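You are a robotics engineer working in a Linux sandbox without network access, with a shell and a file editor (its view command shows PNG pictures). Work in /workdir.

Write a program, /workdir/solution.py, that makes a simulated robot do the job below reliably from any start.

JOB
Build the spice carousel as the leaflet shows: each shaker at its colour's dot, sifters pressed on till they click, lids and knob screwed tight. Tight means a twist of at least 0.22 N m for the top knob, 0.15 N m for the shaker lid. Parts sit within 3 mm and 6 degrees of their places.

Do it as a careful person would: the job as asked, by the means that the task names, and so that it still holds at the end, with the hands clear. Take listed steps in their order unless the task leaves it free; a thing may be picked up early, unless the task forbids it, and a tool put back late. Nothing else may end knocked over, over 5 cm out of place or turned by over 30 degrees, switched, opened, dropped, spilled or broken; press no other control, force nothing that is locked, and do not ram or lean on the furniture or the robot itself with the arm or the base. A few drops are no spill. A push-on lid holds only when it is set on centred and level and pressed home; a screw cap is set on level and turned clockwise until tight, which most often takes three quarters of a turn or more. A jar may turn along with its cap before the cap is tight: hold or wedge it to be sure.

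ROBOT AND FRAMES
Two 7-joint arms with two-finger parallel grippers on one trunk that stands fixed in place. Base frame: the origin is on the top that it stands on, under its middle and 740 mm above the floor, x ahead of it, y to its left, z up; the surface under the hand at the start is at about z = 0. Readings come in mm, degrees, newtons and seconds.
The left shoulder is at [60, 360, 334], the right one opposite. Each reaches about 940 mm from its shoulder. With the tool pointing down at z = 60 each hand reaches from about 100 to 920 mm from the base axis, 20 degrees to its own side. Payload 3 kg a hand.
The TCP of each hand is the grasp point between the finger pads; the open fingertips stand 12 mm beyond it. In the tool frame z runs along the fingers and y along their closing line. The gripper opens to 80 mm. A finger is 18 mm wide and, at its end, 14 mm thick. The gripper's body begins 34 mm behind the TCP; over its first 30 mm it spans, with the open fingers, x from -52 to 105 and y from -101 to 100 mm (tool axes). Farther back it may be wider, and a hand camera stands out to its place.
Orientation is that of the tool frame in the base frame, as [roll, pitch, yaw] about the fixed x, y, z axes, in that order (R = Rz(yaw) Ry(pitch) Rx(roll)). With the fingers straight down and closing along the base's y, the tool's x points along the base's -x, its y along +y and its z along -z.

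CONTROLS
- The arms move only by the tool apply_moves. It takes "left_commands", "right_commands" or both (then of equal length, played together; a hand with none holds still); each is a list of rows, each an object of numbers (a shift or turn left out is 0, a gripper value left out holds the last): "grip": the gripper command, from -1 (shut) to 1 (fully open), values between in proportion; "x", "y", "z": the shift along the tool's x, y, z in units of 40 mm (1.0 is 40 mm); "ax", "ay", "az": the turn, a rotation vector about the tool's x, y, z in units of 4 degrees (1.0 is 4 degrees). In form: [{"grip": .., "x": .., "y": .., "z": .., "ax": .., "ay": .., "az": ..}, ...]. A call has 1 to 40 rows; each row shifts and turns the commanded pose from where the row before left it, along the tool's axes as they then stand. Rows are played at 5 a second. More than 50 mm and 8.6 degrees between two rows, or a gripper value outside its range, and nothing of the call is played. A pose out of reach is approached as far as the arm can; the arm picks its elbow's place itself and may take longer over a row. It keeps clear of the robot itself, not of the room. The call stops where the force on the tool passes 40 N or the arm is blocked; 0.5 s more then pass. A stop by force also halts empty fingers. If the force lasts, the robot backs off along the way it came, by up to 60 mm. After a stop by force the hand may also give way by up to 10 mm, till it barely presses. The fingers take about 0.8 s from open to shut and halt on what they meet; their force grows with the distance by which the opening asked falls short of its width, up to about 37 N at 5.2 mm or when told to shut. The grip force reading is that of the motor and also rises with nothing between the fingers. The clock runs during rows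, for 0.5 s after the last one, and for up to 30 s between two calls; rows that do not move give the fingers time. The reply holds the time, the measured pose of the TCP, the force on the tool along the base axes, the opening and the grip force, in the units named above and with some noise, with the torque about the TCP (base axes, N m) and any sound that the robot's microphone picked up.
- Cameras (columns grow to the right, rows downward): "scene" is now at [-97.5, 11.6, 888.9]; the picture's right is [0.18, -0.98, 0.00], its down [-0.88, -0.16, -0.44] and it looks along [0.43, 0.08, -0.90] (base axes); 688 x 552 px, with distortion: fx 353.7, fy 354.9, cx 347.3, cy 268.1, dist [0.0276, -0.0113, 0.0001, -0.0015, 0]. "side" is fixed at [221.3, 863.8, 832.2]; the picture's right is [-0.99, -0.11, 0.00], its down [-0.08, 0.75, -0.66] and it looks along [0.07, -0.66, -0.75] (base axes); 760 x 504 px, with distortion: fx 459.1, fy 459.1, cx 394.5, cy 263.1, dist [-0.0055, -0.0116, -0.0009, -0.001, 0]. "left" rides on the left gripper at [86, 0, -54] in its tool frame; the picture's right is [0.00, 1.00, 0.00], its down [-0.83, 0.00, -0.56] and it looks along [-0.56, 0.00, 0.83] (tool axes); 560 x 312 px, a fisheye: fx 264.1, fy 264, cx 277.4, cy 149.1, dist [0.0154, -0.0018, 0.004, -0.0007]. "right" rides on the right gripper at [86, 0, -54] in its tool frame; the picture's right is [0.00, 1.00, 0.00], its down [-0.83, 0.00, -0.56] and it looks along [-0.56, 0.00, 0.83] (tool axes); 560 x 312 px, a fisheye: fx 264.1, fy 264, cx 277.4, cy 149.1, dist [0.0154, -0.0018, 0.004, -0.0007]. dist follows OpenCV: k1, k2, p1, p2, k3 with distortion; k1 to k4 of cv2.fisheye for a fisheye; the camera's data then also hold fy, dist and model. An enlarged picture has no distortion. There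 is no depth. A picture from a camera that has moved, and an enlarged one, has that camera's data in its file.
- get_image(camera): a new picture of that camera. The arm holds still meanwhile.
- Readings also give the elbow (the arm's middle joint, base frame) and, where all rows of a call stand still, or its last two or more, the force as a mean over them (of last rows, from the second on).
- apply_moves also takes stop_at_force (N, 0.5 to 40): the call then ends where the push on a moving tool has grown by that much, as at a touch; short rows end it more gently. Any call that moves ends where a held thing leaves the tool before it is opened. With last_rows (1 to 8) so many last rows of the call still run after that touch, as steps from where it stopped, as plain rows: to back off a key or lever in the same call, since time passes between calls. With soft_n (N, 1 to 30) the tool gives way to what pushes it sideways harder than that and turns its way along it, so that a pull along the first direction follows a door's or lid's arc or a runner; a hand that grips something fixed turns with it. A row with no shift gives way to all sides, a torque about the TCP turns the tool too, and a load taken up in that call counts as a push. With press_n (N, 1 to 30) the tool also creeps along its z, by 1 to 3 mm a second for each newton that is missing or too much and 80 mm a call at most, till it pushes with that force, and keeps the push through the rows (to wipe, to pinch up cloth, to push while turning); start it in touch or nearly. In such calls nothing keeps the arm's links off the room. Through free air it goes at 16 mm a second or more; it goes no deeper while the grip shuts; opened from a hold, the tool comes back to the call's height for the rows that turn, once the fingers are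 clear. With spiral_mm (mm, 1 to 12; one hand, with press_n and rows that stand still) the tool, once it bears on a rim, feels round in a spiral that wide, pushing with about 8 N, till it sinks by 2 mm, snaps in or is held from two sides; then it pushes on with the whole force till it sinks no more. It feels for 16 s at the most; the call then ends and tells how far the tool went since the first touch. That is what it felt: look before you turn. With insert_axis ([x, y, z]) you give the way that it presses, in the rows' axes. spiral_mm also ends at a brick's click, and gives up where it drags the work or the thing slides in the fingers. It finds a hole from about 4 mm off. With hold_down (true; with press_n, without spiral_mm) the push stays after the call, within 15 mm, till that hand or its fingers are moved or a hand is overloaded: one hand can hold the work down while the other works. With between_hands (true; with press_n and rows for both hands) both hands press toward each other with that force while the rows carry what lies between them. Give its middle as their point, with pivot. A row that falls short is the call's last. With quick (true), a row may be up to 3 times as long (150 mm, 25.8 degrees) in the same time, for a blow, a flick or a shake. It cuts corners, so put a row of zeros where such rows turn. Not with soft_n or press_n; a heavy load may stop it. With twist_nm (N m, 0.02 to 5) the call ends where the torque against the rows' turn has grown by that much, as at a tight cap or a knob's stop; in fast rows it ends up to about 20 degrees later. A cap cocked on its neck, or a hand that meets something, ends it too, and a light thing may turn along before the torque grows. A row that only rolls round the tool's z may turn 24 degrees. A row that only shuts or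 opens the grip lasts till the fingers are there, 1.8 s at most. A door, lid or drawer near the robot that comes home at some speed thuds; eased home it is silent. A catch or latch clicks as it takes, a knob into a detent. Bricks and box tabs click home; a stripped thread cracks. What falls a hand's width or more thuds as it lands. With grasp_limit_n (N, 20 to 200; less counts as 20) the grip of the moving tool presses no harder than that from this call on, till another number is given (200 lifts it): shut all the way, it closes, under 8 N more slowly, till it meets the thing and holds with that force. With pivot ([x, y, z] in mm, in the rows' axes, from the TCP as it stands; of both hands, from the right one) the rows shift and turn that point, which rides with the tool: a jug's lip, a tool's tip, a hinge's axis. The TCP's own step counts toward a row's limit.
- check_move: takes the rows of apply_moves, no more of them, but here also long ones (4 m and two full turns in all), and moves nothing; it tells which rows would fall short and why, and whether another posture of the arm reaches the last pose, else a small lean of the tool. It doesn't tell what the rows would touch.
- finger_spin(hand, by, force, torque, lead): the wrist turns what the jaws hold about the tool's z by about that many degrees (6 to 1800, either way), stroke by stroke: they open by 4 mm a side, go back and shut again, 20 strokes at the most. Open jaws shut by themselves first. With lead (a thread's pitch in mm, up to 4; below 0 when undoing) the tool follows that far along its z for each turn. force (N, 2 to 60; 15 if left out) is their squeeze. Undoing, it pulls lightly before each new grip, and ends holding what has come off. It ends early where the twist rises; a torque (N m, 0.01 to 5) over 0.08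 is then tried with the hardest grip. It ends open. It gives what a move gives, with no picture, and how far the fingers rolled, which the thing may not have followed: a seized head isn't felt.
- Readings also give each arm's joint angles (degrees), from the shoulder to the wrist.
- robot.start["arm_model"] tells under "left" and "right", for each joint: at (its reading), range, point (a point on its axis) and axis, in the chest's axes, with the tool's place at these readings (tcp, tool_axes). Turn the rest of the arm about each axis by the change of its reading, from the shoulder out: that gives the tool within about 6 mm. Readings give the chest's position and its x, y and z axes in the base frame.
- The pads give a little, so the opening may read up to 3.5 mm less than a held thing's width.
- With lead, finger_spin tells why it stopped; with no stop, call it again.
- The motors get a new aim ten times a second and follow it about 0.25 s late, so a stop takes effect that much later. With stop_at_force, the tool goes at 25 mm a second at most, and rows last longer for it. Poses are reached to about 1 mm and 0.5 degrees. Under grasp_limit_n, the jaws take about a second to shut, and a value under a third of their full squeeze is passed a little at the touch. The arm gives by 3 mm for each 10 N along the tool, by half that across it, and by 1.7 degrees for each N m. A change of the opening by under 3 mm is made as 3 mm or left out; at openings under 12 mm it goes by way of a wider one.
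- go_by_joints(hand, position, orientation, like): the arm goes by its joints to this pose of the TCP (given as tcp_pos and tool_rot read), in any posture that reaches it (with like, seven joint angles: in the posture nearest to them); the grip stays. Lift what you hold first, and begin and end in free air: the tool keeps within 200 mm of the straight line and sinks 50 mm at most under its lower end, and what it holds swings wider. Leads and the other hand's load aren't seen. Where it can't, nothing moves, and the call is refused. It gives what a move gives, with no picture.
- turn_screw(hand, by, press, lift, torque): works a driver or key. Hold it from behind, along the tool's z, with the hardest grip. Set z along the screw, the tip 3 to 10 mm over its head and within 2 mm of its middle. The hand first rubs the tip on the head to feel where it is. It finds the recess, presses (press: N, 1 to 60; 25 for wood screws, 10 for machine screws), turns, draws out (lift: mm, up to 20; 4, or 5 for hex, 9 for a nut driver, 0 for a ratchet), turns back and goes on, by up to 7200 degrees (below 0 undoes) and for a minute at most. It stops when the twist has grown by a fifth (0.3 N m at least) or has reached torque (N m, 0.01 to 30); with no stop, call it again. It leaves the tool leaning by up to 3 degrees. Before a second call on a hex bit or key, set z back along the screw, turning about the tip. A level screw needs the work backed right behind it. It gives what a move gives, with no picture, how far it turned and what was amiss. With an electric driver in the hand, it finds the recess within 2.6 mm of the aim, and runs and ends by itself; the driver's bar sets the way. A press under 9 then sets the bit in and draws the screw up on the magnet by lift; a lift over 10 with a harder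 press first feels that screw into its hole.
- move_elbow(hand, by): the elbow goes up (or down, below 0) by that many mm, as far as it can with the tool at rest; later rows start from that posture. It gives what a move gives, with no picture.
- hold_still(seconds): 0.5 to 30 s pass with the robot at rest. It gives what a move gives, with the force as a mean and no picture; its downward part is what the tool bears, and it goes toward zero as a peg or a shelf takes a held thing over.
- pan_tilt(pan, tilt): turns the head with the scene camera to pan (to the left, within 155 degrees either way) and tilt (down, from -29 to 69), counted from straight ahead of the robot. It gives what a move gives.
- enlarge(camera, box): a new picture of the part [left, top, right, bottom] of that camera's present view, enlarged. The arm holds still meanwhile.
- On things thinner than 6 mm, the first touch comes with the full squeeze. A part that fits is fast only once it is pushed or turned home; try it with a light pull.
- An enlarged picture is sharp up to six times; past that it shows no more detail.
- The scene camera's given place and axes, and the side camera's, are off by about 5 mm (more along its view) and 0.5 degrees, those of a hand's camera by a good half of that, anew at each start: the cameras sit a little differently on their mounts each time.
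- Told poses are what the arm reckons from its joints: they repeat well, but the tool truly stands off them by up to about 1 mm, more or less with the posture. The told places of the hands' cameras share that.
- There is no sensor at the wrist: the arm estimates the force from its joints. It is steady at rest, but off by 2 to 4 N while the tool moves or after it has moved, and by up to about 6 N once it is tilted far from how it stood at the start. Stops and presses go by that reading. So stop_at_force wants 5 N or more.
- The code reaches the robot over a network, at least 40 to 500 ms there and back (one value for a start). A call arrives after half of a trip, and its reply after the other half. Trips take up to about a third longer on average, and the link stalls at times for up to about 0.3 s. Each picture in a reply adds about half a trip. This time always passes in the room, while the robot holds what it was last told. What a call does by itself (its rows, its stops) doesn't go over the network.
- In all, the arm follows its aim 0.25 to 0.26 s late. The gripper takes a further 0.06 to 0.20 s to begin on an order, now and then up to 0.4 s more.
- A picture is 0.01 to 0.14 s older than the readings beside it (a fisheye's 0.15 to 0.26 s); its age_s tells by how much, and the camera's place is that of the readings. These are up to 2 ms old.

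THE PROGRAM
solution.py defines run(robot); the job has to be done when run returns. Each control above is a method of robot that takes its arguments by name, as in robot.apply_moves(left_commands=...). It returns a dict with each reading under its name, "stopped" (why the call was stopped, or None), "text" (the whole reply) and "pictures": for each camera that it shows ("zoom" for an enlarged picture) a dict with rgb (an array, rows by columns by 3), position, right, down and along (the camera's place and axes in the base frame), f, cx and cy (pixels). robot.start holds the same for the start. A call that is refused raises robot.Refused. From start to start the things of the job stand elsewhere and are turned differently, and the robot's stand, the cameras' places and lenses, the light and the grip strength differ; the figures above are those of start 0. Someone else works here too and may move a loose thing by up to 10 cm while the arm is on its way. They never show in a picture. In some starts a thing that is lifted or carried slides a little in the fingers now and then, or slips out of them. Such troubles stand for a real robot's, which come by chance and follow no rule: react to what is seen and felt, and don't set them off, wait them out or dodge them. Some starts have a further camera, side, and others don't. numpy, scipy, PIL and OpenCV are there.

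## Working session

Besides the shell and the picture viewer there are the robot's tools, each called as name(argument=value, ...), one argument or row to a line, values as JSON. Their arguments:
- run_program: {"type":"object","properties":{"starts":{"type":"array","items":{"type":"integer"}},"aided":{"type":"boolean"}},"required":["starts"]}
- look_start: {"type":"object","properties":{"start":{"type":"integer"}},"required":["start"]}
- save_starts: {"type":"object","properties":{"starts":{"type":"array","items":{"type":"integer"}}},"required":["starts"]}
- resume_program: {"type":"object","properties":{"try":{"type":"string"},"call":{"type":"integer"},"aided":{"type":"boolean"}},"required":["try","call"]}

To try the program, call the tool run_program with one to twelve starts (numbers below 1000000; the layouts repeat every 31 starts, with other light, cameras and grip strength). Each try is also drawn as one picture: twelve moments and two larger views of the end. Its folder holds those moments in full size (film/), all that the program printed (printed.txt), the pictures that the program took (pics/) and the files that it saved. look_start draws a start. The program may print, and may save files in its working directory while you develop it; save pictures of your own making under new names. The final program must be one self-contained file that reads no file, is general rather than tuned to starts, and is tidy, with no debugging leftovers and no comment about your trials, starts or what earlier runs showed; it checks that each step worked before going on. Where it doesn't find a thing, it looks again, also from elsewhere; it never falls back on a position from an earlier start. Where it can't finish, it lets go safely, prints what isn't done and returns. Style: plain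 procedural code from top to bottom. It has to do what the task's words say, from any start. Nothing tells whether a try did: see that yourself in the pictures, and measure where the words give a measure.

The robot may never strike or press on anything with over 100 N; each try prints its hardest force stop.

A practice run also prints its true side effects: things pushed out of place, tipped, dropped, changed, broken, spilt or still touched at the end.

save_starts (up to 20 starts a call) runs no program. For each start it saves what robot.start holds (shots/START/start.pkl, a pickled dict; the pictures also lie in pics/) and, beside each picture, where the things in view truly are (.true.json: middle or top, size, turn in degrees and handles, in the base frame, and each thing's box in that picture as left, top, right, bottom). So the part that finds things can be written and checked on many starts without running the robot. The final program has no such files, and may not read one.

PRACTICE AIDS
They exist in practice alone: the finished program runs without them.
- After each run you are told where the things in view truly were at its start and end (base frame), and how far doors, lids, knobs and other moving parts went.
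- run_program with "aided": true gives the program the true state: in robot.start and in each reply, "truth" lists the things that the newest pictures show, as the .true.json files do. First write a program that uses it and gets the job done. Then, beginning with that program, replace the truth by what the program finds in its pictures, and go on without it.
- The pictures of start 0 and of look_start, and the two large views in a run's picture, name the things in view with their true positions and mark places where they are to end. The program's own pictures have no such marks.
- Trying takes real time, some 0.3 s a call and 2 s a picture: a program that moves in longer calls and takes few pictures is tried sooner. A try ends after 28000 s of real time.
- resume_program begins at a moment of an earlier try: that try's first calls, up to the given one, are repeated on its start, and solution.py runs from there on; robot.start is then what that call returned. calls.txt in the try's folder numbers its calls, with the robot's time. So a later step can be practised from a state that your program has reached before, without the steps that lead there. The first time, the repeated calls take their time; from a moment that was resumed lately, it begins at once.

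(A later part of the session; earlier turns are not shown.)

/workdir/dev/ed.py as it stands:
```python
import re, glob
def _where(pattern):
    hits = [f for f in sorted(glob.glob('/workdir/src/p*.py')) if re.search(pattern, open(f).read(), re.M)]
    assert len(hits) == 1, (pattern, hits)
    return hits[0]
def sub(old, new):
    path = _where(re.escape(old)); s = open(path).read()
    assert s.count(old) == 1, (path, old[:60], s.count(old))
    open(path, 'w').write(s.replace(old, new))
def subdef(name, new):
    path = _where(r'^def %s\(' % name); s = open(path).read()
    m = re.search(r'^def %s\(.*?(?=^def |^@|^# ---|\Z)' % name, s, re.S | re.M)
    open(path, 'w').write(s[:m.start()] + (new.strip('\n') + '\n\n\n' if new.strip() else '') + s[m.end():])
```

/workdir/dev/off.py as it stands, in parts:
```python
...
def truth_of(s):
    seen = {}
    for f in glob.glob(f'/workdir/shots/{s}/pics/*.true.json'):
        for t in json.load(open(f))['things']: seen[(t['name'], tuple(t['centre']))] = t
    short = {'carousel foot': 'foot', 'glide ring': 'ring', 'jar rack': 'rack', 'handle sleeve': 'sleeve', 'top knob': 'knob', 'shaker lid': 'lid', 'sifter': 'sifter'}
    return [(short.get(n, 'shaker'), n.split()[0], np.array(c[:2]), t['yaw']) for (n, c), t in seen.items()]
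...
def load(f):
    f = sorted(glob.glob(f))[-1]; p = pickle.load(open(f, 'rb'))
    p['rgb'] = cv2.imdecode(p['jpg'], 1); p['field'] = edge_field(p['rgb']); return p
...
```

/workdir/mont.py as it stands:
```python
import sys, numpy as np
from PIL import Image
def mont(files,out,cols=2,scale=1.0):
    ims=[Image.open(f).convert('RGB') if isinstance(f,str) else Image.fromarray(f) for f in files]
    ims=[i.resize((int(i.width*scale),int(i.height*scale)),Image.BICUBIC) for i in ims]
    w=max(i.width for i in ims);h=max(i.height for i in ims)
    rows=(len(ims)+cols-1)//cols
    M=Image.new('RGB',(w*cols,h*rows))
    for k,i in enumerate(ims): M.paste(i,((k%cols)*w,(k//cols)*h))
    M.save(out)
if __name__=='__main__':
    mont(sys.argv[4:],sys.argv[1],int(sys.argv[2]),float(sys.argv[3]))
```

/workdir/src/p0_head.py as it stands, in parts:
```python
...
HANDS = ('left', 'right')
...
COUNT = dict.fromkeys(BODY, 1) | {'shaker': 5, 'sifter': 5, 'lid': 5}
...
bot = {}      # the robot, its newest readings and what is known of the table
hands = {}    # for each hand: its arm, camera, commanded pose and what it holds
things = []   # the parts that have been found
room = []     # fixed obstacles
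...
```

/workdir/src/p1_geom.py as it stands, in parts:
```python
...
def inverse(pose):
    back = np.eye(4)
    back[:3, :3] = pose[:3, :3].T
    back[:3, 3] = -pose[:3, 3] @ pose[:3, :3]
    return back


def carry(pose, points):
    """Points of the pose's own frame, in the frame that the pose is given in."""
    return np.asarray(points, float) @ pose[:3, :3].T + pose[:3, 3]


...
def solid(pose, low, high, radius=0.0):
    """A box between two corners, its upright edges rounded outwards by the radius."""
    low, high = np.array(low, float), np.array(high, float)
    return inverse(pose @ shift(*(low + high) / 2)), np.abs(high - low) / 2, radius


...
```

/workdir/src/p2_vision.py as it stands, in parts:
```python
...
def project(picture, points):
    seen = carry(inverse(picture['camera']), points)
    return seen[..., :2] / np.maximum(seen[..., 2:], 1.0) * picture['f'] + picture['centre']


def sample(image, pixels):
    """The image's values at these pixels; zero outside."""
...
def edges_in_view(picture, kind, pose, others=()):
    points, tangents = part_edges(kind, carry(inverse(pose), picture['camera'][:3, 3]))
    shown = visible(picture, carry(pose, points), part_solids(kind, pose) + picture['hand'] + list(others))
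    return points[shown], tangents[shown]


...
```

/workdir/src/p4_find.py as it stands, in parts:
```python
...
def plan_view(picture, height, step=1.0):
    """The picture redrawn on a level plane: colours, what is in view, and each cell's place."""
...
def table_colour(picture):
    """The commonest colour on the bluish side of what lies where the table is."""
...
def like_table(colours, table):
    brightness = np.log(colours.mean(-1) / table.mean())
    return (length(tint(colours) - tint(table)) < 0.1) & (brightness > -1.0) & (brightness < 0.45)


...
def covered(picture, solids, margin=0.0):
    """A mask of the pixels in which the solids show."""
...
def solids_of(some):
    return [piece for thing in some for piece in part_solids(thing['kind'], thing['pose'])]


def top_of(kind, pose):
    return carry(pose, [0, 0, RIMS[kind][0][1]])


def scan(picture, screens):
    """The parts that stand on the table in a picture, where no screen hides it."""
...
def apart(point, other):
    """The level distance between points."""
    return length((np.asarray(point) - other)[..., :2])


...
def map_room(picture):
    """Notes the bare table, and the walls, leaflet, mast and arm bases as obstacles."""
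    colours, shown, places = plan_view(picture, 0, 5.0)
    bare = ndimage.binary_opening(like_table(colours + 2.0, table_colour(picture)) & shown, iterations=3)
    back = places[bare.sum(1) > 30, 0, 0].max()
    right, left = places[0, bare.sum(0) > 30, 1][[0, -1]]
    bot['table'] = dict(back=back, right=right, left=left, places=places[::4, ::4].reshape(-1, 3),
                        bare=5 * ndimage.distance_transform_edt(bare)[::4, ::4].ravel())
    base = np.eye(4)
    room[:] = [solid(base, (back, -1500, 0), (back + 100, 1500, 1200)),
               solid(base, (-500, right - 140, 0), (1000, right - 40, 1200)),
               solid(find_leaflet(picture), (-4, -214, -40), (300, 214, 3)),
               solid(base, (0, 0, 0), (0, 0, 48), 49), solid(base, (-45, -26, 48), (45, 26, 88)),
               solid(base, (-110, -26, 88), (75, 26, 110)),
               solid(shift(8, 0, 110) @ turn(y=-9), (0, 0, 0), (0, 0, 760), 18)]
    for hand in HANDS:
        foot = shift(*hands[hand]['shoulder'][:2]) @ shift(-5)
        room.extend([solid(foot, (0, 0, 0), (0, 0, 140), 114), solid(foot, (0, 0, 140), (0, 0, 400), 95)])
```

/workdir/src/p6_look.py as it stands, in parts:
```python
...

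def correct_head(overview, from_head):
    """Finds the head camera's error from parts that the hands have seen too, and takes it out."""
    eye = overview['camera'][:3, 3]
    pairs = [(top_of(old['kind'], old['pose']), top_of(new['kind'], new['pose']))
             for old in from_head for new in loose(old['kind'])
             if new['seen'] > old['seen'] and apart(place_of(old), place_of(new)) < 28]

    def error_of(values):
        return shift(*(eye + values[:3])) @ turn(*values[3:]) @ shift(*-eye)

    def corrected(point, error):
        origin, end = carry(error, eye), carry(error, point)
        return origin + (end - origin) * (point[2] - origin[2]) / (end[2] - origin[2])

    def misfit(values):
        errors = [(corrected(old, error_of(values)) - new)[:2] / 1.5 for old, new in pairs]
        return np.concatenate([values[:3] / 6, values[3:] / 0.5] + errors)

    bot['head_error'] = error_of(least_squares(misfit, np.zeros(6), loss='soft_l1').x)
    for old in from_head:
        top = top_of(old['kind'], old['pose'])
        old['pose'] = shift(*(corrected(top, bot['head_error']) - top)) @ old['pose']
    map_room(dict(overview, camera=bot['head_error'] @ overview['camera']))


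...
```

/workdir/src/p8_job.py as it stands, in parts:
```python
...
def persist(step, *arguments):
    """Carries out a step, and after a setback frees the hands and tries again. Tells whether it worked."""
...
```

View /workdir/v/a.png

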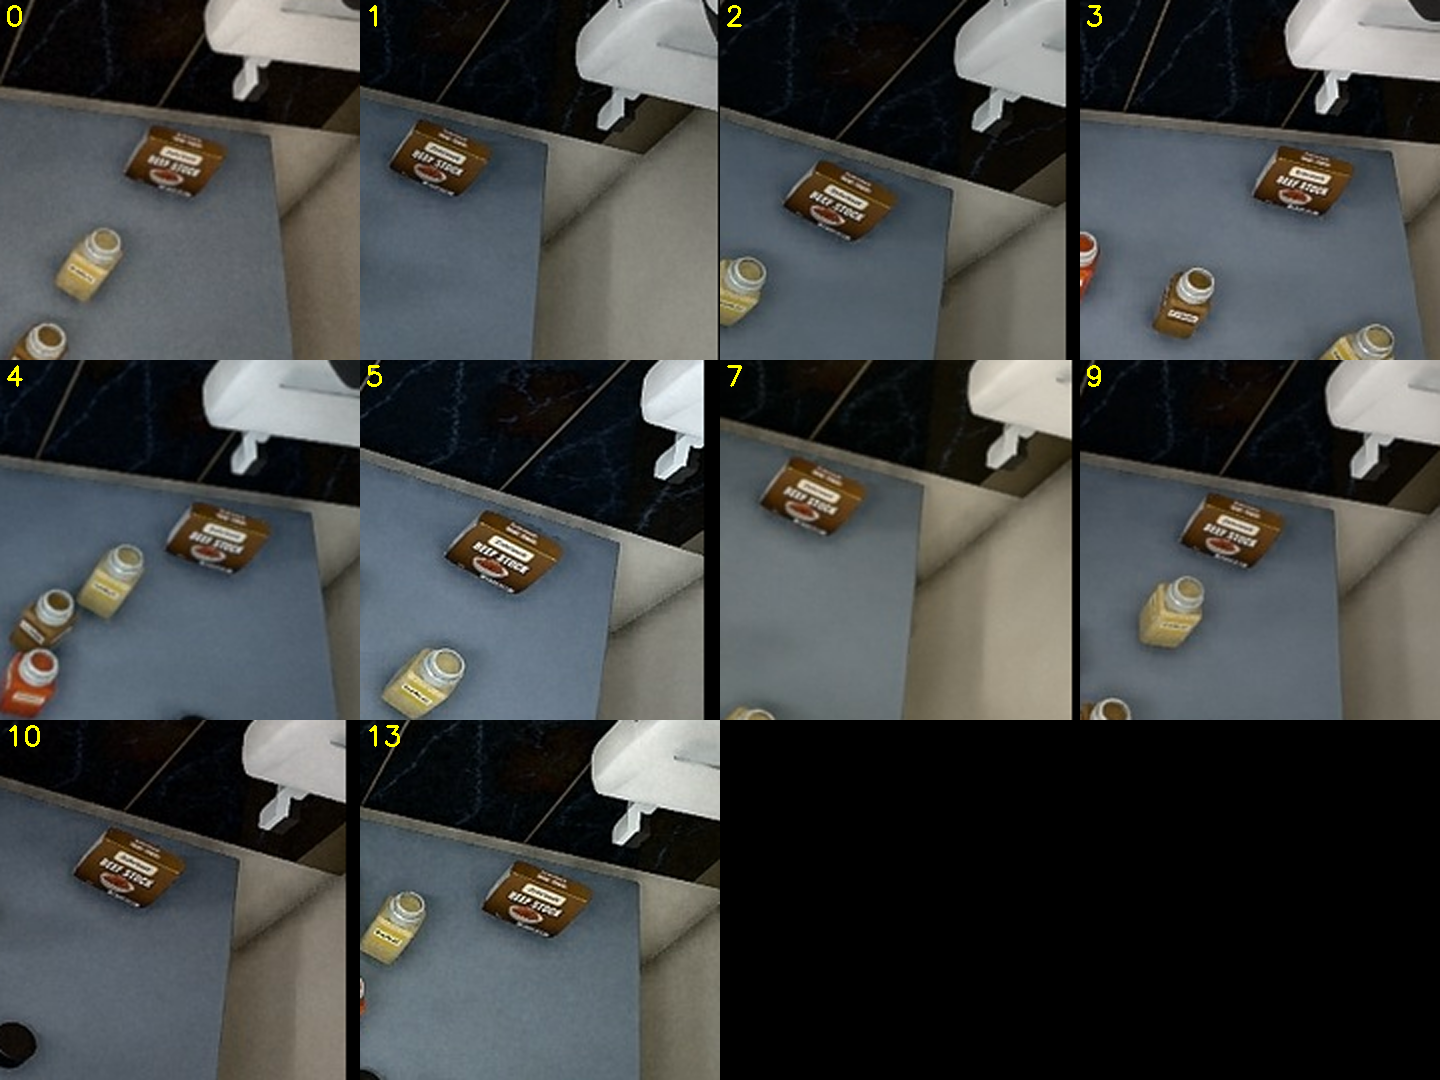

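```bash
cd /workdir && cp -r src /tmp/src_c8 && cat > /tmp/ed1.py <<'E'
exec(open('/workdir/dev/ed.py').read())
sub('''        room.extend([solid(foot, (0, 0, 0), (0, 0, 140), 114), solid(foot, (0, 0, 140), (0, 0, 400), 95)])
''','''        room.extend([solid(foot, (0, 0, 0), (0, 0, 140), 114), solid(foot, (0, 0, 140), (0, 0, 400), 95)])


def map_clutter(picture, parts):
    """Notes as an obstacle whatever stands along the back wall and is none of the parts."""
    colours, shown, places = plan_view(picture, 0, 5.0)
    known = solids_of(parts) + room[2:] + [piece for hand in HANDS for piece in hands[hand]['parked']]
    table, eye = bot['table'], picture['camera'][:3, 3]
    strange = (shown & ~like_table(colours + 2.0, table_colour(picture)) & (places[..., 0] < table['back'] - 10)
               & (places[..., 1] > table['right'] + 15) & (places[..., 1] < table['left'] - 15)
               & (sample(covered(picture, known, 10), project(picture, places)) == 0))
    labels, count = ndimage.label(ndimage.binary_opening(strange, iterations=5))
    for patch in (places[labels == label] for label in range(1, count + 1)):
        low, high = patch.min(0), patch.max(0)
        if high[0] > table['back'] - 60:
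            room.append(solid(np.eye(4), low, high + [0, 0, eye[2] * (high[0] - low[0]) / (high[0] - eye[0])], 4))
''')
sub('''    map_room(dict(overview, camera=bot['head_error'] @ overview['camera']))
''','''    overview['camera'] = bot['head_error'] @ overview['camera']
    map_room(overview)
''')
sub('''    correct_head(overview, from_head)
    return persist(find_all)
''','''    correct_head(overview, from_head)
    if not persist(find_all):
        return False
    map_clutter(overview, from_head + things)
    return True
''')
E
python3 /tmp/ed1.py && cat > /tmp/cl.py <<'E'
exec(open('/workdir/dev/off.py').read())
import os
ims=[]
for f in sorted(glob.glob('/workdir/runs/*/e*_overview.pkl')):
    d=os.path.dirname(f)
    if d.split('/')[-1]<'020': continue
    sts=sorted(glob.glob(d+'/state_c*.pkl'))
    if len(sts)<5: continue
    t,h,r,b,dbg,start=pickle.load(open(sts[4],'rb'))
    things[:]=t; hands.update(h); room[:]=r; bot.update(b)
    p=load(f); p['camera']=bot['head_error']@p['camera']
    n=len(room); map_clutter(p,things)
    print(d[-12:],len(things),[(inverse(s[0])[:3,3].round().tolist(),(2*s[1]).round().tolist()) for s in room[n:]],round(bot['table']['back']),round(bot['table']['right']))
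    im=p['rgb'].copy(); m=covered(p,room[n:])>0; im[m]=im[m]//2+np.array([0,110,0],np.uint8)
    ims.append(im[:300,388:])
mont(ims[-15:],'/workdir/v/a.png',5,1.0)
E
python3 /tmp/cl.py
```

```text
s/023_start0 20 [] 775 -530
s/023_start3 20 [] 775 -585
s/025_start3 20 [] 775 -585
/025_start39 20 [([725.0, -315.0, 41.0], [80.0, 100.0, 81.0])] 780 -435
s/026_start0 20 [] 775 -530
/026_start13 20 [([710.0, -400.0, 42.0], [80.0, 80.0, 83.0])] 775 -530
s/026_start2 21 [([662.0, -370.0, 52.0], [95.0, 120.0, 104.0])] 725 -485
s/026_start3 20 [] 785 -585
s/028_start1 20 [([712.0, -318.0, 49.0], [95.0, 115.0, 98.0])] 775 -435
/028_start10 21 [] 775 -480
/028_start13 20 [([710.0, -400.0, 42.0], [80.0, 80.0, 83.0])] 775 -535
s/028_start2 21 [([662.0, -368.0, 52.0], [95.0, 115.0, 104.0])] 725 -485
s/028_start4 20 [] 785 -585
s/028_start5 20 [([665.0, -372.0, 54.0], [100.0, 115.0, 107.0])] 730 -485
s/028_start7 19 [([712.0, -315.0, 49.0], [95.0, 110.0, 98.0])] 775 -430
s/028_start9 20 [([712.0, -365.0, 49.0], [95.0, 110.0, 98.0])] 775 -485
```

View /workdir/v/a.png

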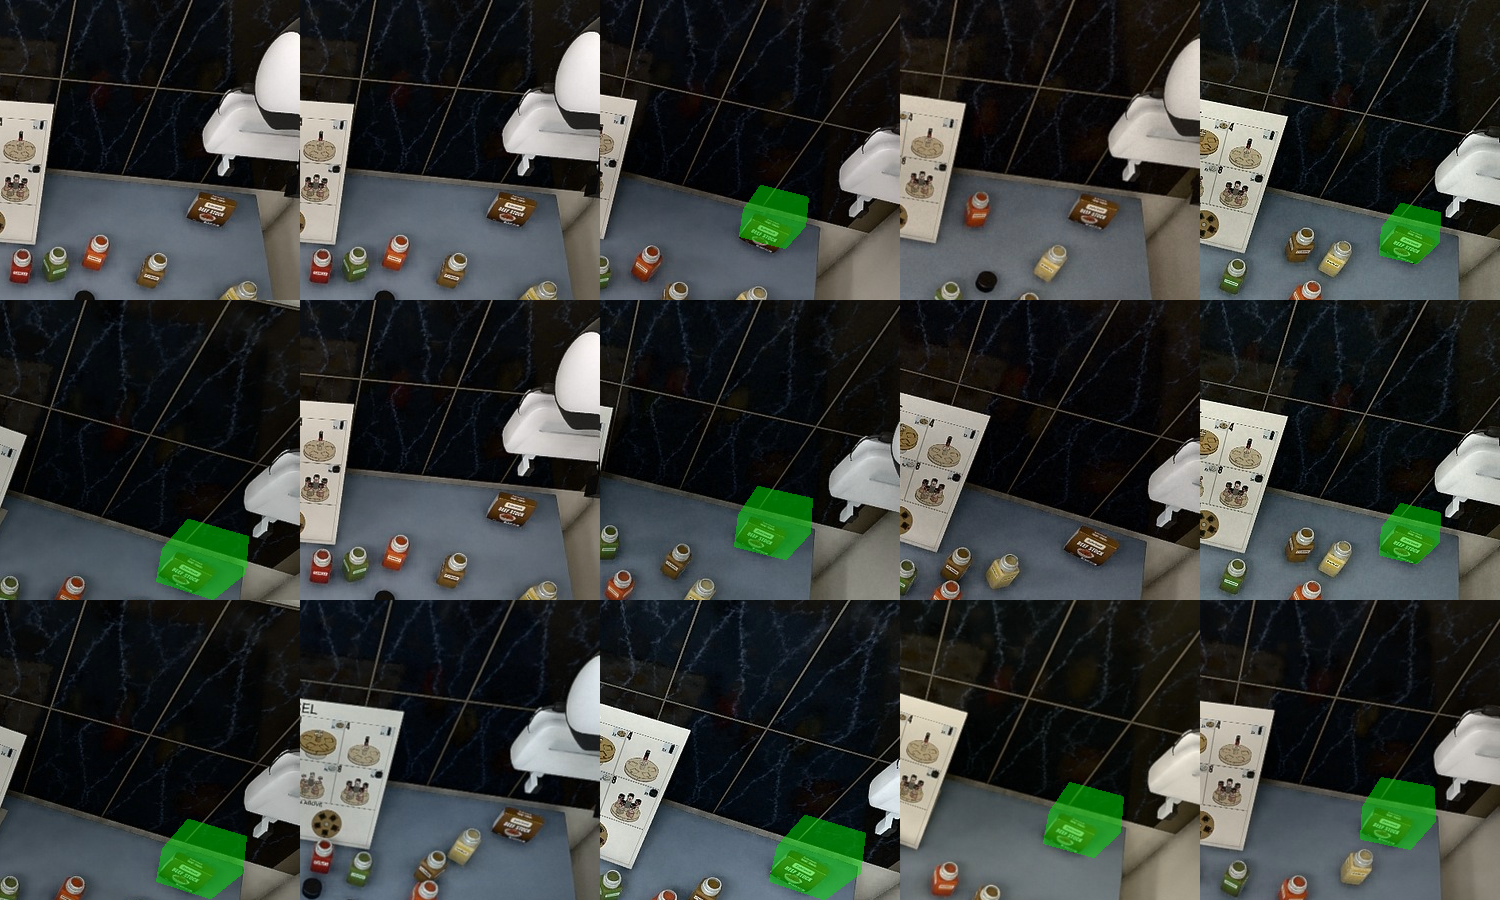

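```bash
cd /workdir && cat > /tmp/ed1.py <<'E'
exec(open('/workdir/dev/ed.py').read())
sub('''    known = solids_of(parts) + room[2:] + [piece for hand in HANDS for piece in hands[hand]['parked']]
    table, eye = bot['table'], picture['camera'][:3, 3]
''','''    table, eye, known = bot['table'], picture['camera'][:3, 3], solids_of(parts) + room[2:]
''')
E
python3 /tmp/ed1.py && python3 /tmp/cl.py
```

```text
s/023_start0 20 [] 775 -530
s/023_start3 20 [([712.0, -475.0, 49.0], [95.0, 120.0, 98.0])] 775 -585
s/025_start3 20 [([712.0, -475.0, 49.0], [95.0, 120.0, 98.0])] 775 -585
/025_start39 20 [([725.0, -315.0, 41.0], [80.0, 100.0, 81.0])] 780 -435
s/026_start0 20 [] 775 -530
/026_start13 20 [([712.0, -420.0, 49.0], [95.0, 120.0, 98.0])] 775 -530
s/026_start2 21 [([662.0, -370.0, 52.0], [95.0, 120.0, 104.0])] 725 -485
s/026_start3 20 [([712.0, -475.0, 54.0], [105.0, 120.0, 108.0])] 785 -585
s/028_start1 20 [([712.0, -318.0, 49.0], [95.0, 115.0, 98.0])] 775 -435
/028_start10 21 [] 775 -480
/028_start13 20 [([715.0, -420.0, 46.0], [90.0, 120.0, 93.0])] 775 -535
s/028_start2 21 [([662.0, -368.0, 52.0], [95.0, 115.0, 104.0])] 725 -485
s/028_start4 20 [([715.0, -475.0, 56.0], [110.0, 120.0, 112.0])] 785 -585
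s/028_start5 20 [([665.0, -372.0, 54.0], [100.0, 115.0, 107.0])] 730 -485
s/028_start7 19 [([712.0, -315.0, 49.0], [95.0, 110.0, 98.0])] 775 -430
s/028_start9 20 [([712.0, -368.0, 49.0], [95.0, 115.0, 98.0])] 775 -485
```

```bash
cd /workdir && cat > /tmp/cl2.py <<'E'
exec(open('/workdir/dev/off.py').read())
import os
ims=[]
for d in ('026_start0','028_start10','025_start39'):
    d='/workdir/runs/'+d; f=glob.glob(d+'/e*_overview.pkl')[0]
    sts=sorted(glob.glob(d+'/state_c*.pkl'))
    t,h,r,b,dbg,start=pickle.load(open(sts[4],'rb'))
    things[:]=t; hands.update(h); room[:]=r; bot.update(b)
    p=load(f); p['camera']=bot['head_error']@p['camera']
    colours, shown, places = plan_view(p, 0, 5.0)
    lt=like_table(colours + 2.0, table_colour(p)); cv=sample(covered(p, solids_of(things)+room[2:], 10), project(p, places))>0
    im=colours.copy(); im[cv]=im[cv]//2+np.array([0,110,0],np.uint8)
    im2=colours.copy(); im2[~lt]=(255,0,0)
    for i in (im,im2): ims.append(cv2.resize(i[::-1,::-1],None,fx=2,fy=2,interpolation=cv2.INTER_NEAREST))
mont(ims,'/workdir/v/a.png',2,1.0)
E
python3 /tmp/cl2.py
```

```text
(no output)
```

View /workdir/v/a.png

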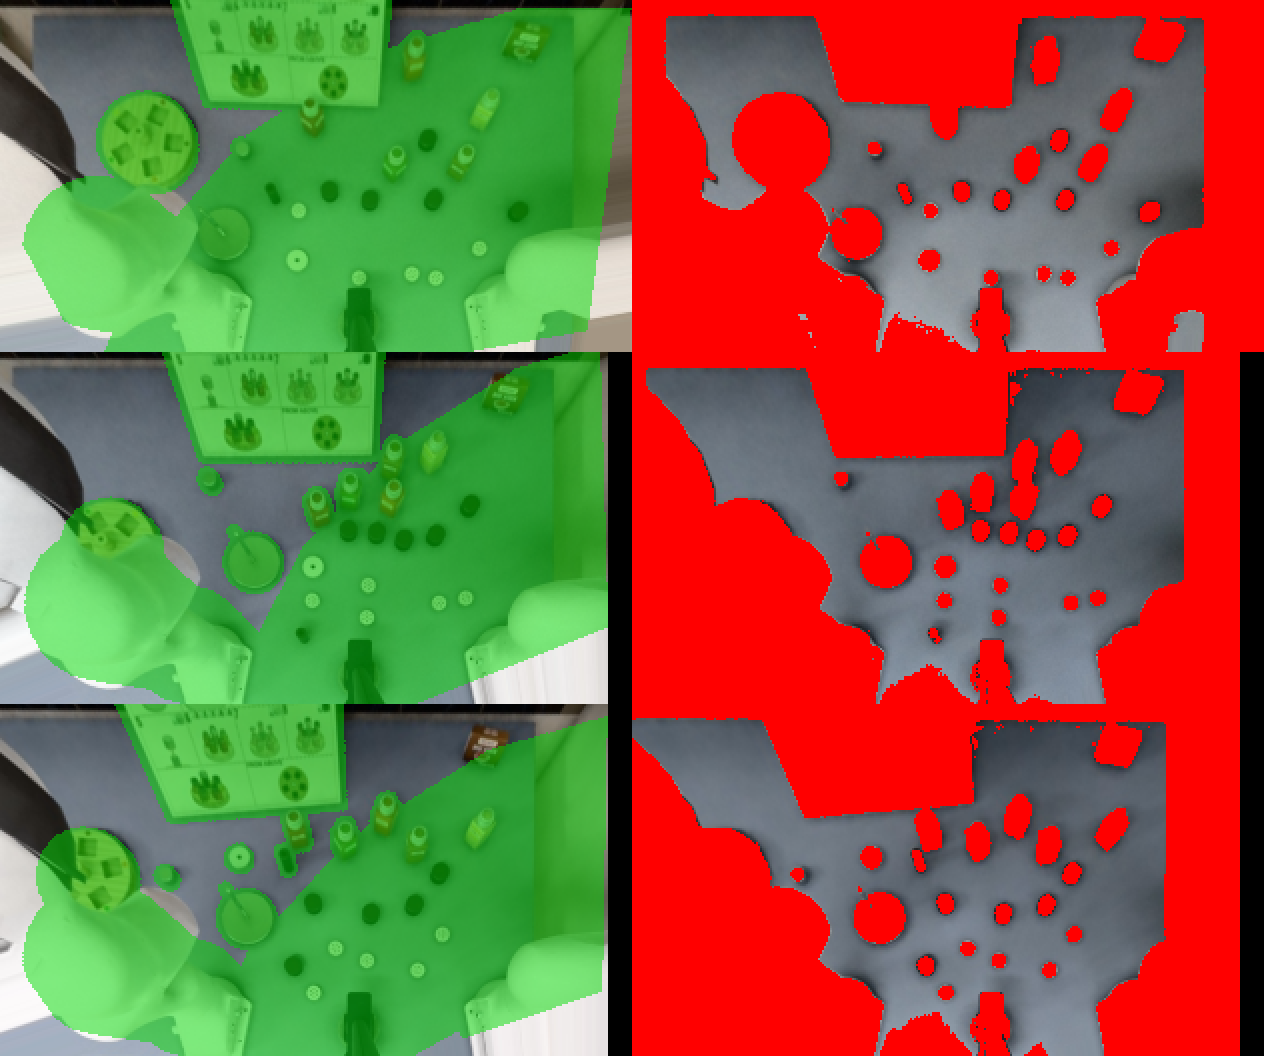

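```bash
cd /workdir && grep -n -A12 "^def covered" /tmp/src_c7/p4_find.py; cat > /tmp/cl3.py <<'E'
exec(open('/workdir/dev/off.py').read())
d='/workdir/runs/026_start0'; f=glob.glob(d+'/e*_overview.pkl')[0]
t,h,r,b,dbg,start=pickle.load(open(sorted(glob.glob(d+'/state_c*.pkl'))[4],'rb'))
p=load(f)
print([round(float(covered(p,[s]).mean()),3) for s in r])
p=load('/workdir/runs/030_start9/e*_wide.pkl')
print([round(float(covered(p,[s]).mean()),3) for s in p['hand']], [round(float(covered(p,[s]).mean()),3) for s in p['room']])
E
python3 /tmp/cl3.py
```

```text
104:def covered(picture, solids, margin=0.0):
105-    """A mask of the pixels in which the solids show."""
106-    mask = np.zeros(picture['rgb'].shape[:2], np.uint8)
107-    round_about = outline(0, 1, 12)[0]
108-    for into, half, radius in solids:
109-        rim = (radius + margin) * round_about + np.sign(round_about) * half
110-        corners = carry(inverse(into), np.vstack([rim + [0, 0, half[2]], rim - [0, 0, half[2]]]))
111-        corners = corners[carry(inverse(picture['camera']), corners)[:, 2] > 5]
112-        if len(corners):
113-            cv2.fillConvexPoly(mask, cv2.convexHull(project(picture, corners).astype(np.int32)), 1)
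114-    return mask
115-
116-
[0.305, 0.035, 0.075, 0.007, 0.005, 0.01, 0.056, 0.045, 0.079, 0.052, 0.053]
[0.0, 0.0, 0.0, 0.0, 0.0, 0.0, 0.0, 0.02, 0.032, 0.024, 0.02, 0.032, 0.026] [0.029, 0.0, 0.083, 0.0, 0.0, 0.0, 0.0, 0.0, 0.0, 0.0, 0.0]
```

```bash
cd /workdir && cat > /tmp/ed1.py <<'E'
exec(open('/workdir/dev/ed.py').read())
sub("(0, 0, 0), (0, 0, 760), 18)]","(0, 0, 0), (0, 0, 520), 18)]")
E
python3 /tmp/ed1.py && sed -i "s#    n=len(room); map_clutter#    room[6]=solid(shift(8, 0, 110) @ turn(y=-9), (0, 0, 0), (0, 0, 520), 18); n=len(room); map_clutter#" /tmp/cl.py && python3 /tmp/cl.py
```

```text
s/023_start0 20 [([712.0, -420.0, 49.0], [95.0, 120.0, 97.0])] 775 -530
s/023_start3 20 [([712.0, -475.0, 49.0], [95.0, 120.0, 98.0])] 775 -585
s/025_start3 20 [([712.0, -475.0, 49.0], [95.0, 120.0, 98.0])] 775 -585
/025_start39 20 [([715.0, -318.0, 51.0], [100.0, 115.0, 102.0])] 780 -435
s/026_start0 20 [([712.0, -420.0, 49.0], [95.0, 120.0, 97.0])] 775 -530
/026_start13 20 [([712.0, -420.0, 49.0], [95.0, 120.0, 98.0])] 775 -530
s/026_start2 21 [([662.0, -370.0, 52.0], [95.0, 120.0, 104.0])] 725 -485
s/026_start3 20 [([712.0, -475.0, 54.0], [105.0, 120.0, 108.0])] 785 -585
s/028_start1 20 [([712.0, -318.0, 49.0], [95.0, 115.0, 98.0])] 775 -435
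/028_start10 21 [([710.0, -368.0, 51.0], [100.0, 115.0, 102.0])] 775 -480
/028_start13 20 [([715.0, -420.0, 46.0], [90.0, 120.0, 93.0])] 775 -535
s/028_start2 21 [([662.0, -368.0, 52.0], [95.0, 115.0, 104.0])] 725 -485
s/028_start4 20 [([715.0, -475.0, 56.0], [110.0, 120.0, 112.0])] 785 -585
s/028_start5 20 [([665.0, -372.0, 54.0], [100.0, 115.0, 107.0])] 730 -485
s/028_start7 19 [([712.0, -315.0, 49.0], [95.0, 110.0, 98.0])] 775 -430
s/028_start9 20 [([712.0, -368.0, 49.0], [95.0, 115.0, 98.0])] 775 -485
```

```bash
cd /workdir && cat > /tmp/gh.py <<'E'
exec(open('/workdir/dev/off.py').read())
import os, collections
for d in sorted(glob.glob('/workdir/runs/02[68]_*')):
    prev=None
    for f in sorted(glob.glob(d+'/state_c*.pkl')):
        t,h,r,b,dbg,start=pickle.load(open(f,'rb'))
        c=collections.Counter(x['kind'] for x in t)
        sur={k:c[k]-COUNT[k] for k in COUNT if c[k]!=COUNT[k]} if t else {}
        if sur!=prev and sur:
            print(d[-12:],f[-9:-4],sur,[(x['kind'],x['pose'][:2,3].round().tolist(),round(x['blur'])) for x in t if sur.get(x['kind'],0)>0 and not x['fitted']])
        prev=sur
E
python3 /tmp/gh.py; for r in runs/028_*; do echo $r; cat $r/printed.txt | head -12; done
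```

```text
s/026_start0 c0047 {'shaker': -1, 'lid': 1} [('lid', [297.0, -391.0], 1280), ('lid', [309.0, -27.0], 382), ('lid', [458.0, -169.0], 459), ('lid', [331.0, 73.0], 423), ('lid', [310.0, -184.0], 482), ('lid', [491.0, 101.0], 768)]
s/026_start0 c0082 {'sleeve': -1, 'shaker': -1, 'lid': 2} [('lid', [282.0, -392.0], 1280), ('lid', [458.0, -169.0], 459), ('lid', [310.0, -184.0], 482), ('lid', [491.0, 101.0], 768), ('lid', [332.0, 72.0], 416), ('lid', [310.0, -28.0], 478), ('lid', [316.0, 212.0], 631)]
/026_start13 c0016 {'ring': 1, 'sifter': -1} [('ring', [512.0, -212.0], 1923), ('ring', [187.0, 244.0], 1052)]
s/026_start2 c0016 {'ring': -1, 'rack': -1} []
s/026_start2 c0046 {'ring': -1, 'rack': -1, 'shaker': -1, 'lid': 1} [('lid', [296.0, -290.0], 1195), ('lid', [362.0, -49.0], 393), ('lid', [371.0, 88.0], 450), ('lid', [301.0, -125.0], 449), ('lid', [277.0, 30.0], 645), ('lid', [400.0, 165.0], 765)]
s/026_start2 c0147 {'ring': 1} [('ring', [205.0, 362.0], 397), ('ring', [512.0, -153.0], 685)]
s/026_start3 c0016 {'rack': -1} []
s/026_start3 c0048 {'rack': -1, 'knob': 1, 'sifter': -1} [('knob', [389.0, 260.0], 1366), ('knob', [255.0, -286.0], 698)]
s/026_start3 c0241 {'sleeve': -1} []
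s/028_start1 c0048 {'ring': 1} [('ring', [170.0, 215.0], 1050), ('ring', [488.0, -11.0], 640)]
/028_start10 c0016 {'rack': -1} []
/028_start10 c0047 {'rack': -1, 'knob': 1, 'sifter': -1} [('knob', [500.0, 377.0], 1831), ('knob', [167.0, -22.0], 715)]
/028_start10 c0082 {'ring': 1, 'rack': -1} [('ring', [484.0, 2.0], 724), ('ring', [277.0, 113.0], 365)]
/028_start10 c0120 {'ring': 1} [('ring', [484.0, 2.0], 724), ('ring', [277.0, 113.0], 426)]
/028_start10 c0177 {'shaker': -1, 'lid': 1} [('lid', [423.0, -268.0], 664), ('lid', [341.0, -111.0], 530), ('lid', [352.0, -190.0], 485), ('lid', [451.0, 9.0], 424), ('lid', [357.0, -45.0], 458), ('lid', [364.0, 26.0], 487)]
/028_start13 c0016 {'ring': 1, 'sifter': -1} [('ring', [512.0, -212.0], 1931), ('ring', [187.0, 244.0], 1052)]
/028_start13 c0047 {'ring': 1, 'knob': 1, 'sifter': -2} [('ring', [512.0, -212.0], 1931), ('ring', [187.0, 244.0], 1052), ('knob', [502.0, 114.0], 1698), ('knob', [238.0, -291.0], 578)]
/028_start13 c0085 {'knob': 1, 'sifter': -1} [('knob', [238.0, -291.0], 578), ('knob', [508.0, 118.0], 549)]
s/028_start2 c0016 {'ring': -1, 'rack': -1} []
s/028_start2 c0048 {'ring': -1, 'rack': -1, 'knob': 1, 'shaker': -1, 'sifter': -1, 'lid': 1} [('lid', [296.0, -290.0], 1195), ('lid', [252.0, 41.0], 1097), ('knob', [392.0, 325.0], 1528), ('knob', [124.0, -105.0], 622), ('lid', [362.0, -48.0], 392), ('lid', [301.0, -125.0], 439), ('lid', [371.0, 89.0], 458), ('lid', [400.0, 165.0], 773)]
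s/028_start2 c0087 {'ring': -1, 'rack': -1, 'shaker': -1, 'lid': 1} [('lid', [304.0, -295.0], 1195), ('lid', [371.0, 89.0], 458), ('lid', [400.0, 165.0], 773), ('lid', [260.0, 36.0], 393), ('lid', [362.0, -50.0], 462), ('lid', [292.0, -116.0], 691)]
s/028_start2 c0195 {'ring': 1} [('ring', [513.0, -154.0], 660), ('ring', [205.0, 362.0], 419)]
s/028_start2 c0381 {'ring': 2} [('ring', [513.0, -154.0], 660), ('ring', [430.0, -152.0], 627), ('ring', [205.0, 363.0], 414)]
s/028_start4 c0016 {'rack': -1} []
s/028_start4 c0145 {'knob': 1, 'sifter': -1} [('knob', [212.0, 6.0], 523), ('knob', [508.0, 244.0], 627)]
s/028_start4 c0588 {'lid': 1} [('lid', [421.0, -424.0], 486), ('lid', [386.0, -262.0], 713), ('lid', [430.0, -6.0], 470), ('lid', [388.0, -94.0], 480), ('lid', [365.0, -181.0], 483), ('lid', [353.0, -251.0], 505)]
s/028_start5 c0016 {'rack': -1} []
s/028_start7 c0048 {'ring': 1} [('ring', [267.0, 333.0], 1134), ('ring', [506.0, -57.0], 607)]
s/028_start7 c0229 {'sleeve': -1} []
s/028_start9 c0016 {'ring': 1} [('ring', [419.0, -255.0], 1525), ('ring', [176.0, 135.0], 1027)]
s/028_start9 c0200 {'ring': 1, 'sleeve': -1} [('ring', [424.0, -237.0], 1525), ('ring', [179.0, 144.0], 408)]
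s/028_start9 c0229 {'ring': 1} [('ring', [424.0, -237.0], 1525)]
s/028_start9 c0471 {'ring': 1, 'shaker': -1} [('ring', [424.0, -237.0], 1525)]
s/028_start9 c0527 {'shaker': -1} []
runs/028_start1
82 s: no part to check the camera on
runs/028_start10
runs/028_start13
87 s: no part to check the camera on
274 s: the knob has slipped out of the fingers
1131 s: no clear way for the left hand
1170 s: no clear way for the left hand
runs/028_start2
766 s: no clear way for the right hand
2392 s: the right hand has not got where it should
runs/028_start4
915 s: no clear way for the left hand
915 s: no clear way for the left hand
915 s: no clear way for the left hand
runs/028_start5
runs/028_start7
89 s: no part to check the camera on
224 s: the sleeve has slipped out of the fingers
504 s: the fingers have missed the rack
835 s: a part is nowhere to be seen
1108 s: a part is nowhere to be seen
1373 s: a part is nowhere to be seen
1643 s: a part is nowhere to be seen
1914 s: a part is nowhere to be seen
2182 s: a part is nowhere to be seen
2451 s: a part is nowhere to be seen
2722 s: a part is nowhere to be seen
2992 s: a part is nowhere to be seen
runs/028_start9
218 s: the lid is no longer where it was
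875 s: the shaker has slipped out of the fingers
1263 s: a part is nowhere to be seen
1517 s: a part is nowhere to be seen
1779 s: a part is nowhere to be seen
2034 s: a part is nowhere to be seen
2286 s: a part is nowhere to be seen
2539 s: a part is nowhere to be seen
2797 s: a part is nowhere to be seen
3061 s: a part is nowhere to be seen
3325 s: a part is nowhere to be seen
3581 s: a part is nowhere to be seen
```

```bash
cd /workdir && cat > /tmp/gh2.py <<'E'
exec(open('/workdir/dev/off.py').read())
G=[('026_start0','lid',(332,72)),('026_start0','lid',(491,101)),('026_start0','lid',(316,212)),('026_start13','ring',(512,-212)),('026_start2','lid',(400,165)),('026_start2','ring',(512,-153)),('026_start3','knob',(389,260)),('028_start1','ring',(488,-11)),('028_start10','knob',(500,377)),('028_start10','knob',(167,-22)),('028_start10','ring',(484,2)),('028_start10','lid',(451,9)),
('028_start13','knob',(238,-291)),('028_start2','knob',(124,-105)),('028_start2','ring',(430,-152)),('028_start4','knob',(212,6)),('028_start4','lid',(353,-251)),('028_start7','ring',(506,-57)),('028_start9','ring',(419,-255)),('026_start3','knob',(255,-286))]
ims=[]
for run,kind,xy in G:
    for f in sorted(glob.glob(f'/workdir/runs/{run}/e*_wide.pkl')):
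        p=pickle.load(open(f,'rb'))
        hit=[q for k,q in p['items'] if k==kind and apart(q[:2,3],np.array(xy))<6]
        if hit:
            p=load(f); im=p['rgb'].copy()
            pts=edges_in_view(p,kind,hit[0])[0][::3]
            for u in project(p,carry(hit[0],pts)): cv2.circle(im,(int(u[0]*16),int(u[1]*16)),12,(0,255,0),-1,cv2.LINE_AA,4)
            x,y=project(p,top_of(kind,hit[0])).astype(int); h=70
            im=cv2.copyMakeBorder(im,200,200,200,200,cv2.BORDER_CONSTANT)[y+200-h:y+200+h,x+200-h:x+200+h]
            im=cv2.resize(im,None,fx=2,fy=2,interpolation=cv2.INTER_CUBIC); cv2.putText(im,run[4:]+' '+kind+' '+f.split('/')[-1][:4],(5,20),0,0.6,(255,255,0),2)
            ims.append(im); break
mont(ims,'/workdir/v/a.png',5,1.0)
E
python3 /tmp/gh2.py
```

```text
(no output)
```

View /workdir/v/a.png

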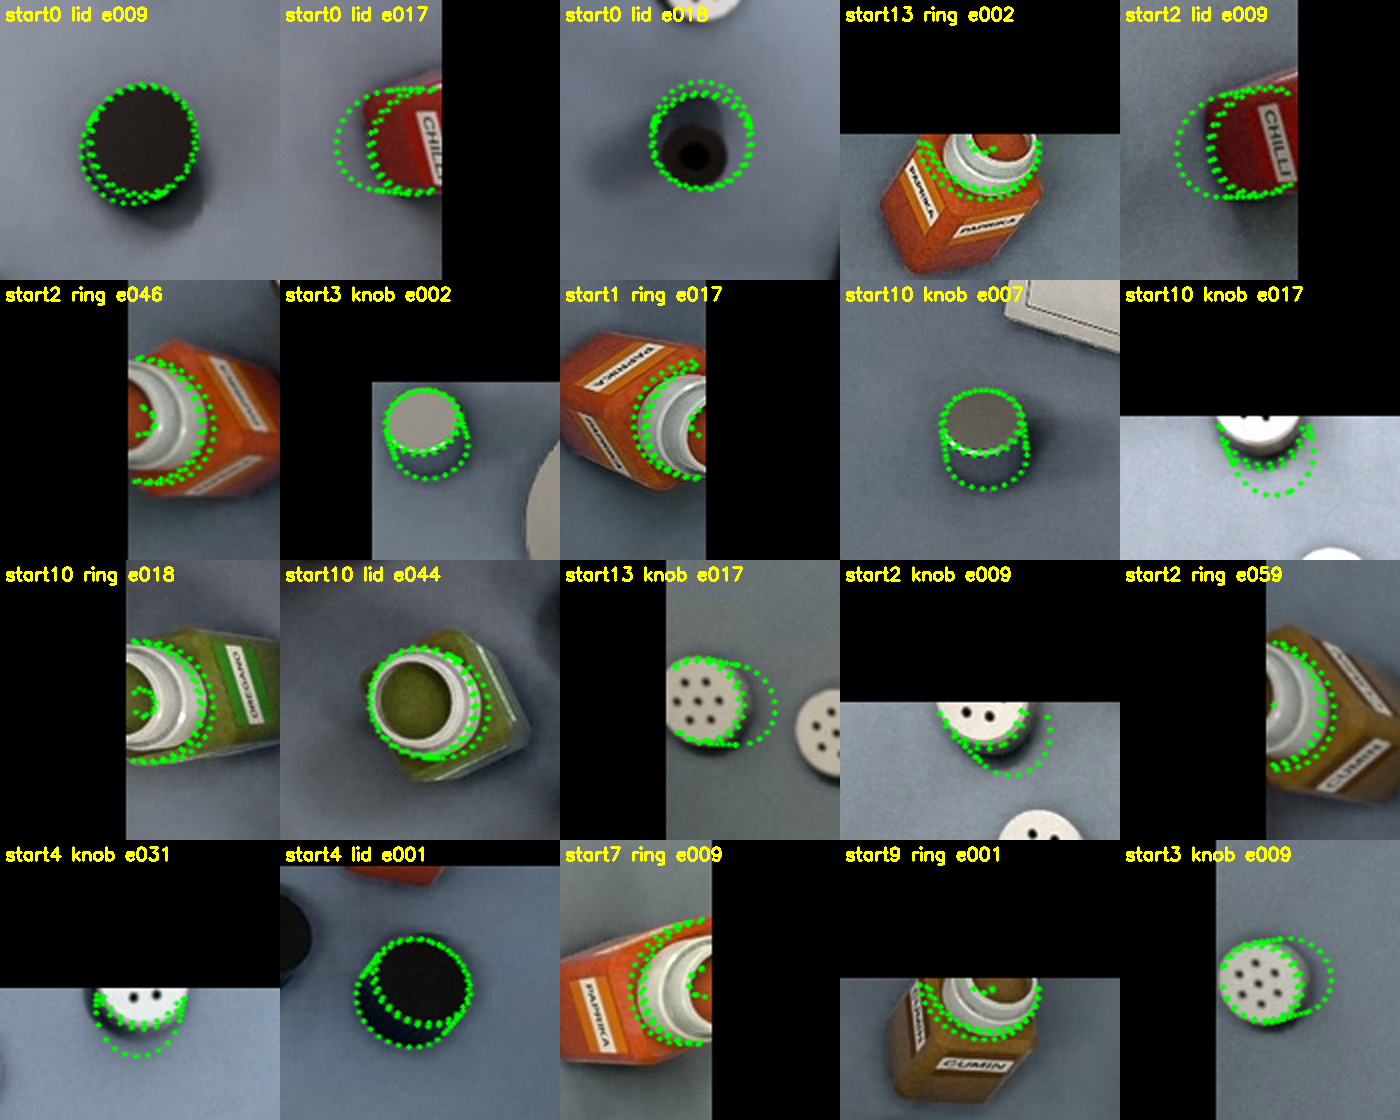

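```bash
cd /workdir && cat > dev/scantest.py <<'E'
# runs scan on the saved wide pictures and compares with the truth at the start and the run's own later list
exec(open('/workdir/dev/off.py').read())
import collections
runs=sys.argv[1:]
tp=collections.Counter(); fp=[]; errs=collections.defaultdict(list)
for run in runs:
    s=int(run.split('start')[1]); truth=truth_of(s%31)
    for f in sorted(glob.glob(f'/workdir/runs/{run}/e*_wide.pkl')):
        p=load(f)
        if 'room' not in p: continue
        things[:]=[dict(kind=k,pose=q,fitted=True) for k,q in p['fitted']]
        for new in scan(p,p['room'][:6]+p['room'][7:]+p['hand']+solids_of(things)):
            xy=new['pose'][:2,3]; lim=12 if 'tool' in p else 30
            d=min([apart(t[2],xy) for t in truth if t[0]==new['kind']] or [999])
            if d<lim: tp[new['kind']]+=1; errs[new['kind']].append(d)
            else: fp.append((run,f,new,d))
print(dict(tp),len(fp))
ims=[]
for run,f,new,d in fp:
    p=load(f); im=p['rgb'].copy(); kind=new['kind']
    for u in project(p,carry(new['pose'],edges_in_view(p,kind,new['pose'])[0][::3])): cv2.circle(im,(int(u[0]*16),int(u[1]*16)),12,(0,255,0),-1,cv2.LINE_AA,4)
    x,y=project(p,top_of(kind,new['pose'])).astype(int); h=70
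    im=cv2.copyMakeBorder(im,300,300,300,300,cv2.BORDER_CONSTANT)[y+300-h:y+300+h,x+300-h:x+300+h].copy()
    cv2.putText(im,'%s %s %d'%(run[9:],f.split('/')[-1][1:4],d),(2,12),0,0.4,(255,255,0),1); cv2.putText(im,kind,(2,135),0,0.4,(255,255,0),1)
    if d<45 or kind in ('ring','knob','lid','sleeve'): ims.append(im)
pickle.dump(ims,open('/tmp/scan_%s.pkl'%runs[0],'wb'))
E
cat > /tmp/st.sh <<'E'
cd /workdir; export OMP_NUM_THREADS=1
python3 dev/scantest.py 028_start1 028_start2 028_start4 028_start5 026_start0 &
python3 dev/scantest.py 028_start10 028_start13 028_start9 026_start3 &
wait
python3 - <<'F'
import pickle,sys
sys.path.insert(0,'/workdir')
from mont import mont
ims=pickle.load(open('/tmp/scan_028_start1.pkl','rb'))+pickle.load(open('/tmp/scan_028_start10.pkl','rb'))
print(len(ims)); mont(ims[:108],'/workdir/v/a.png',12,1.0)
F
E
time bash /tmp/st.sh
```

```text
{'ring': 85, 'lid': 274, 'sifter': 239, 'foot': 90, 'shaker': 256, 'sleeve': 76, 'knob': 94, 'rack': 23} 455
{'foot': 70, 'ring': 54, 'lid': 698, 'sleeve': 25, 'sifter': 502, 'shaker': 155, 'knob': 45, 'rack': 27} 854
837
real	7m23.903s
user	12m15.940s
sys	0m12.473s
```

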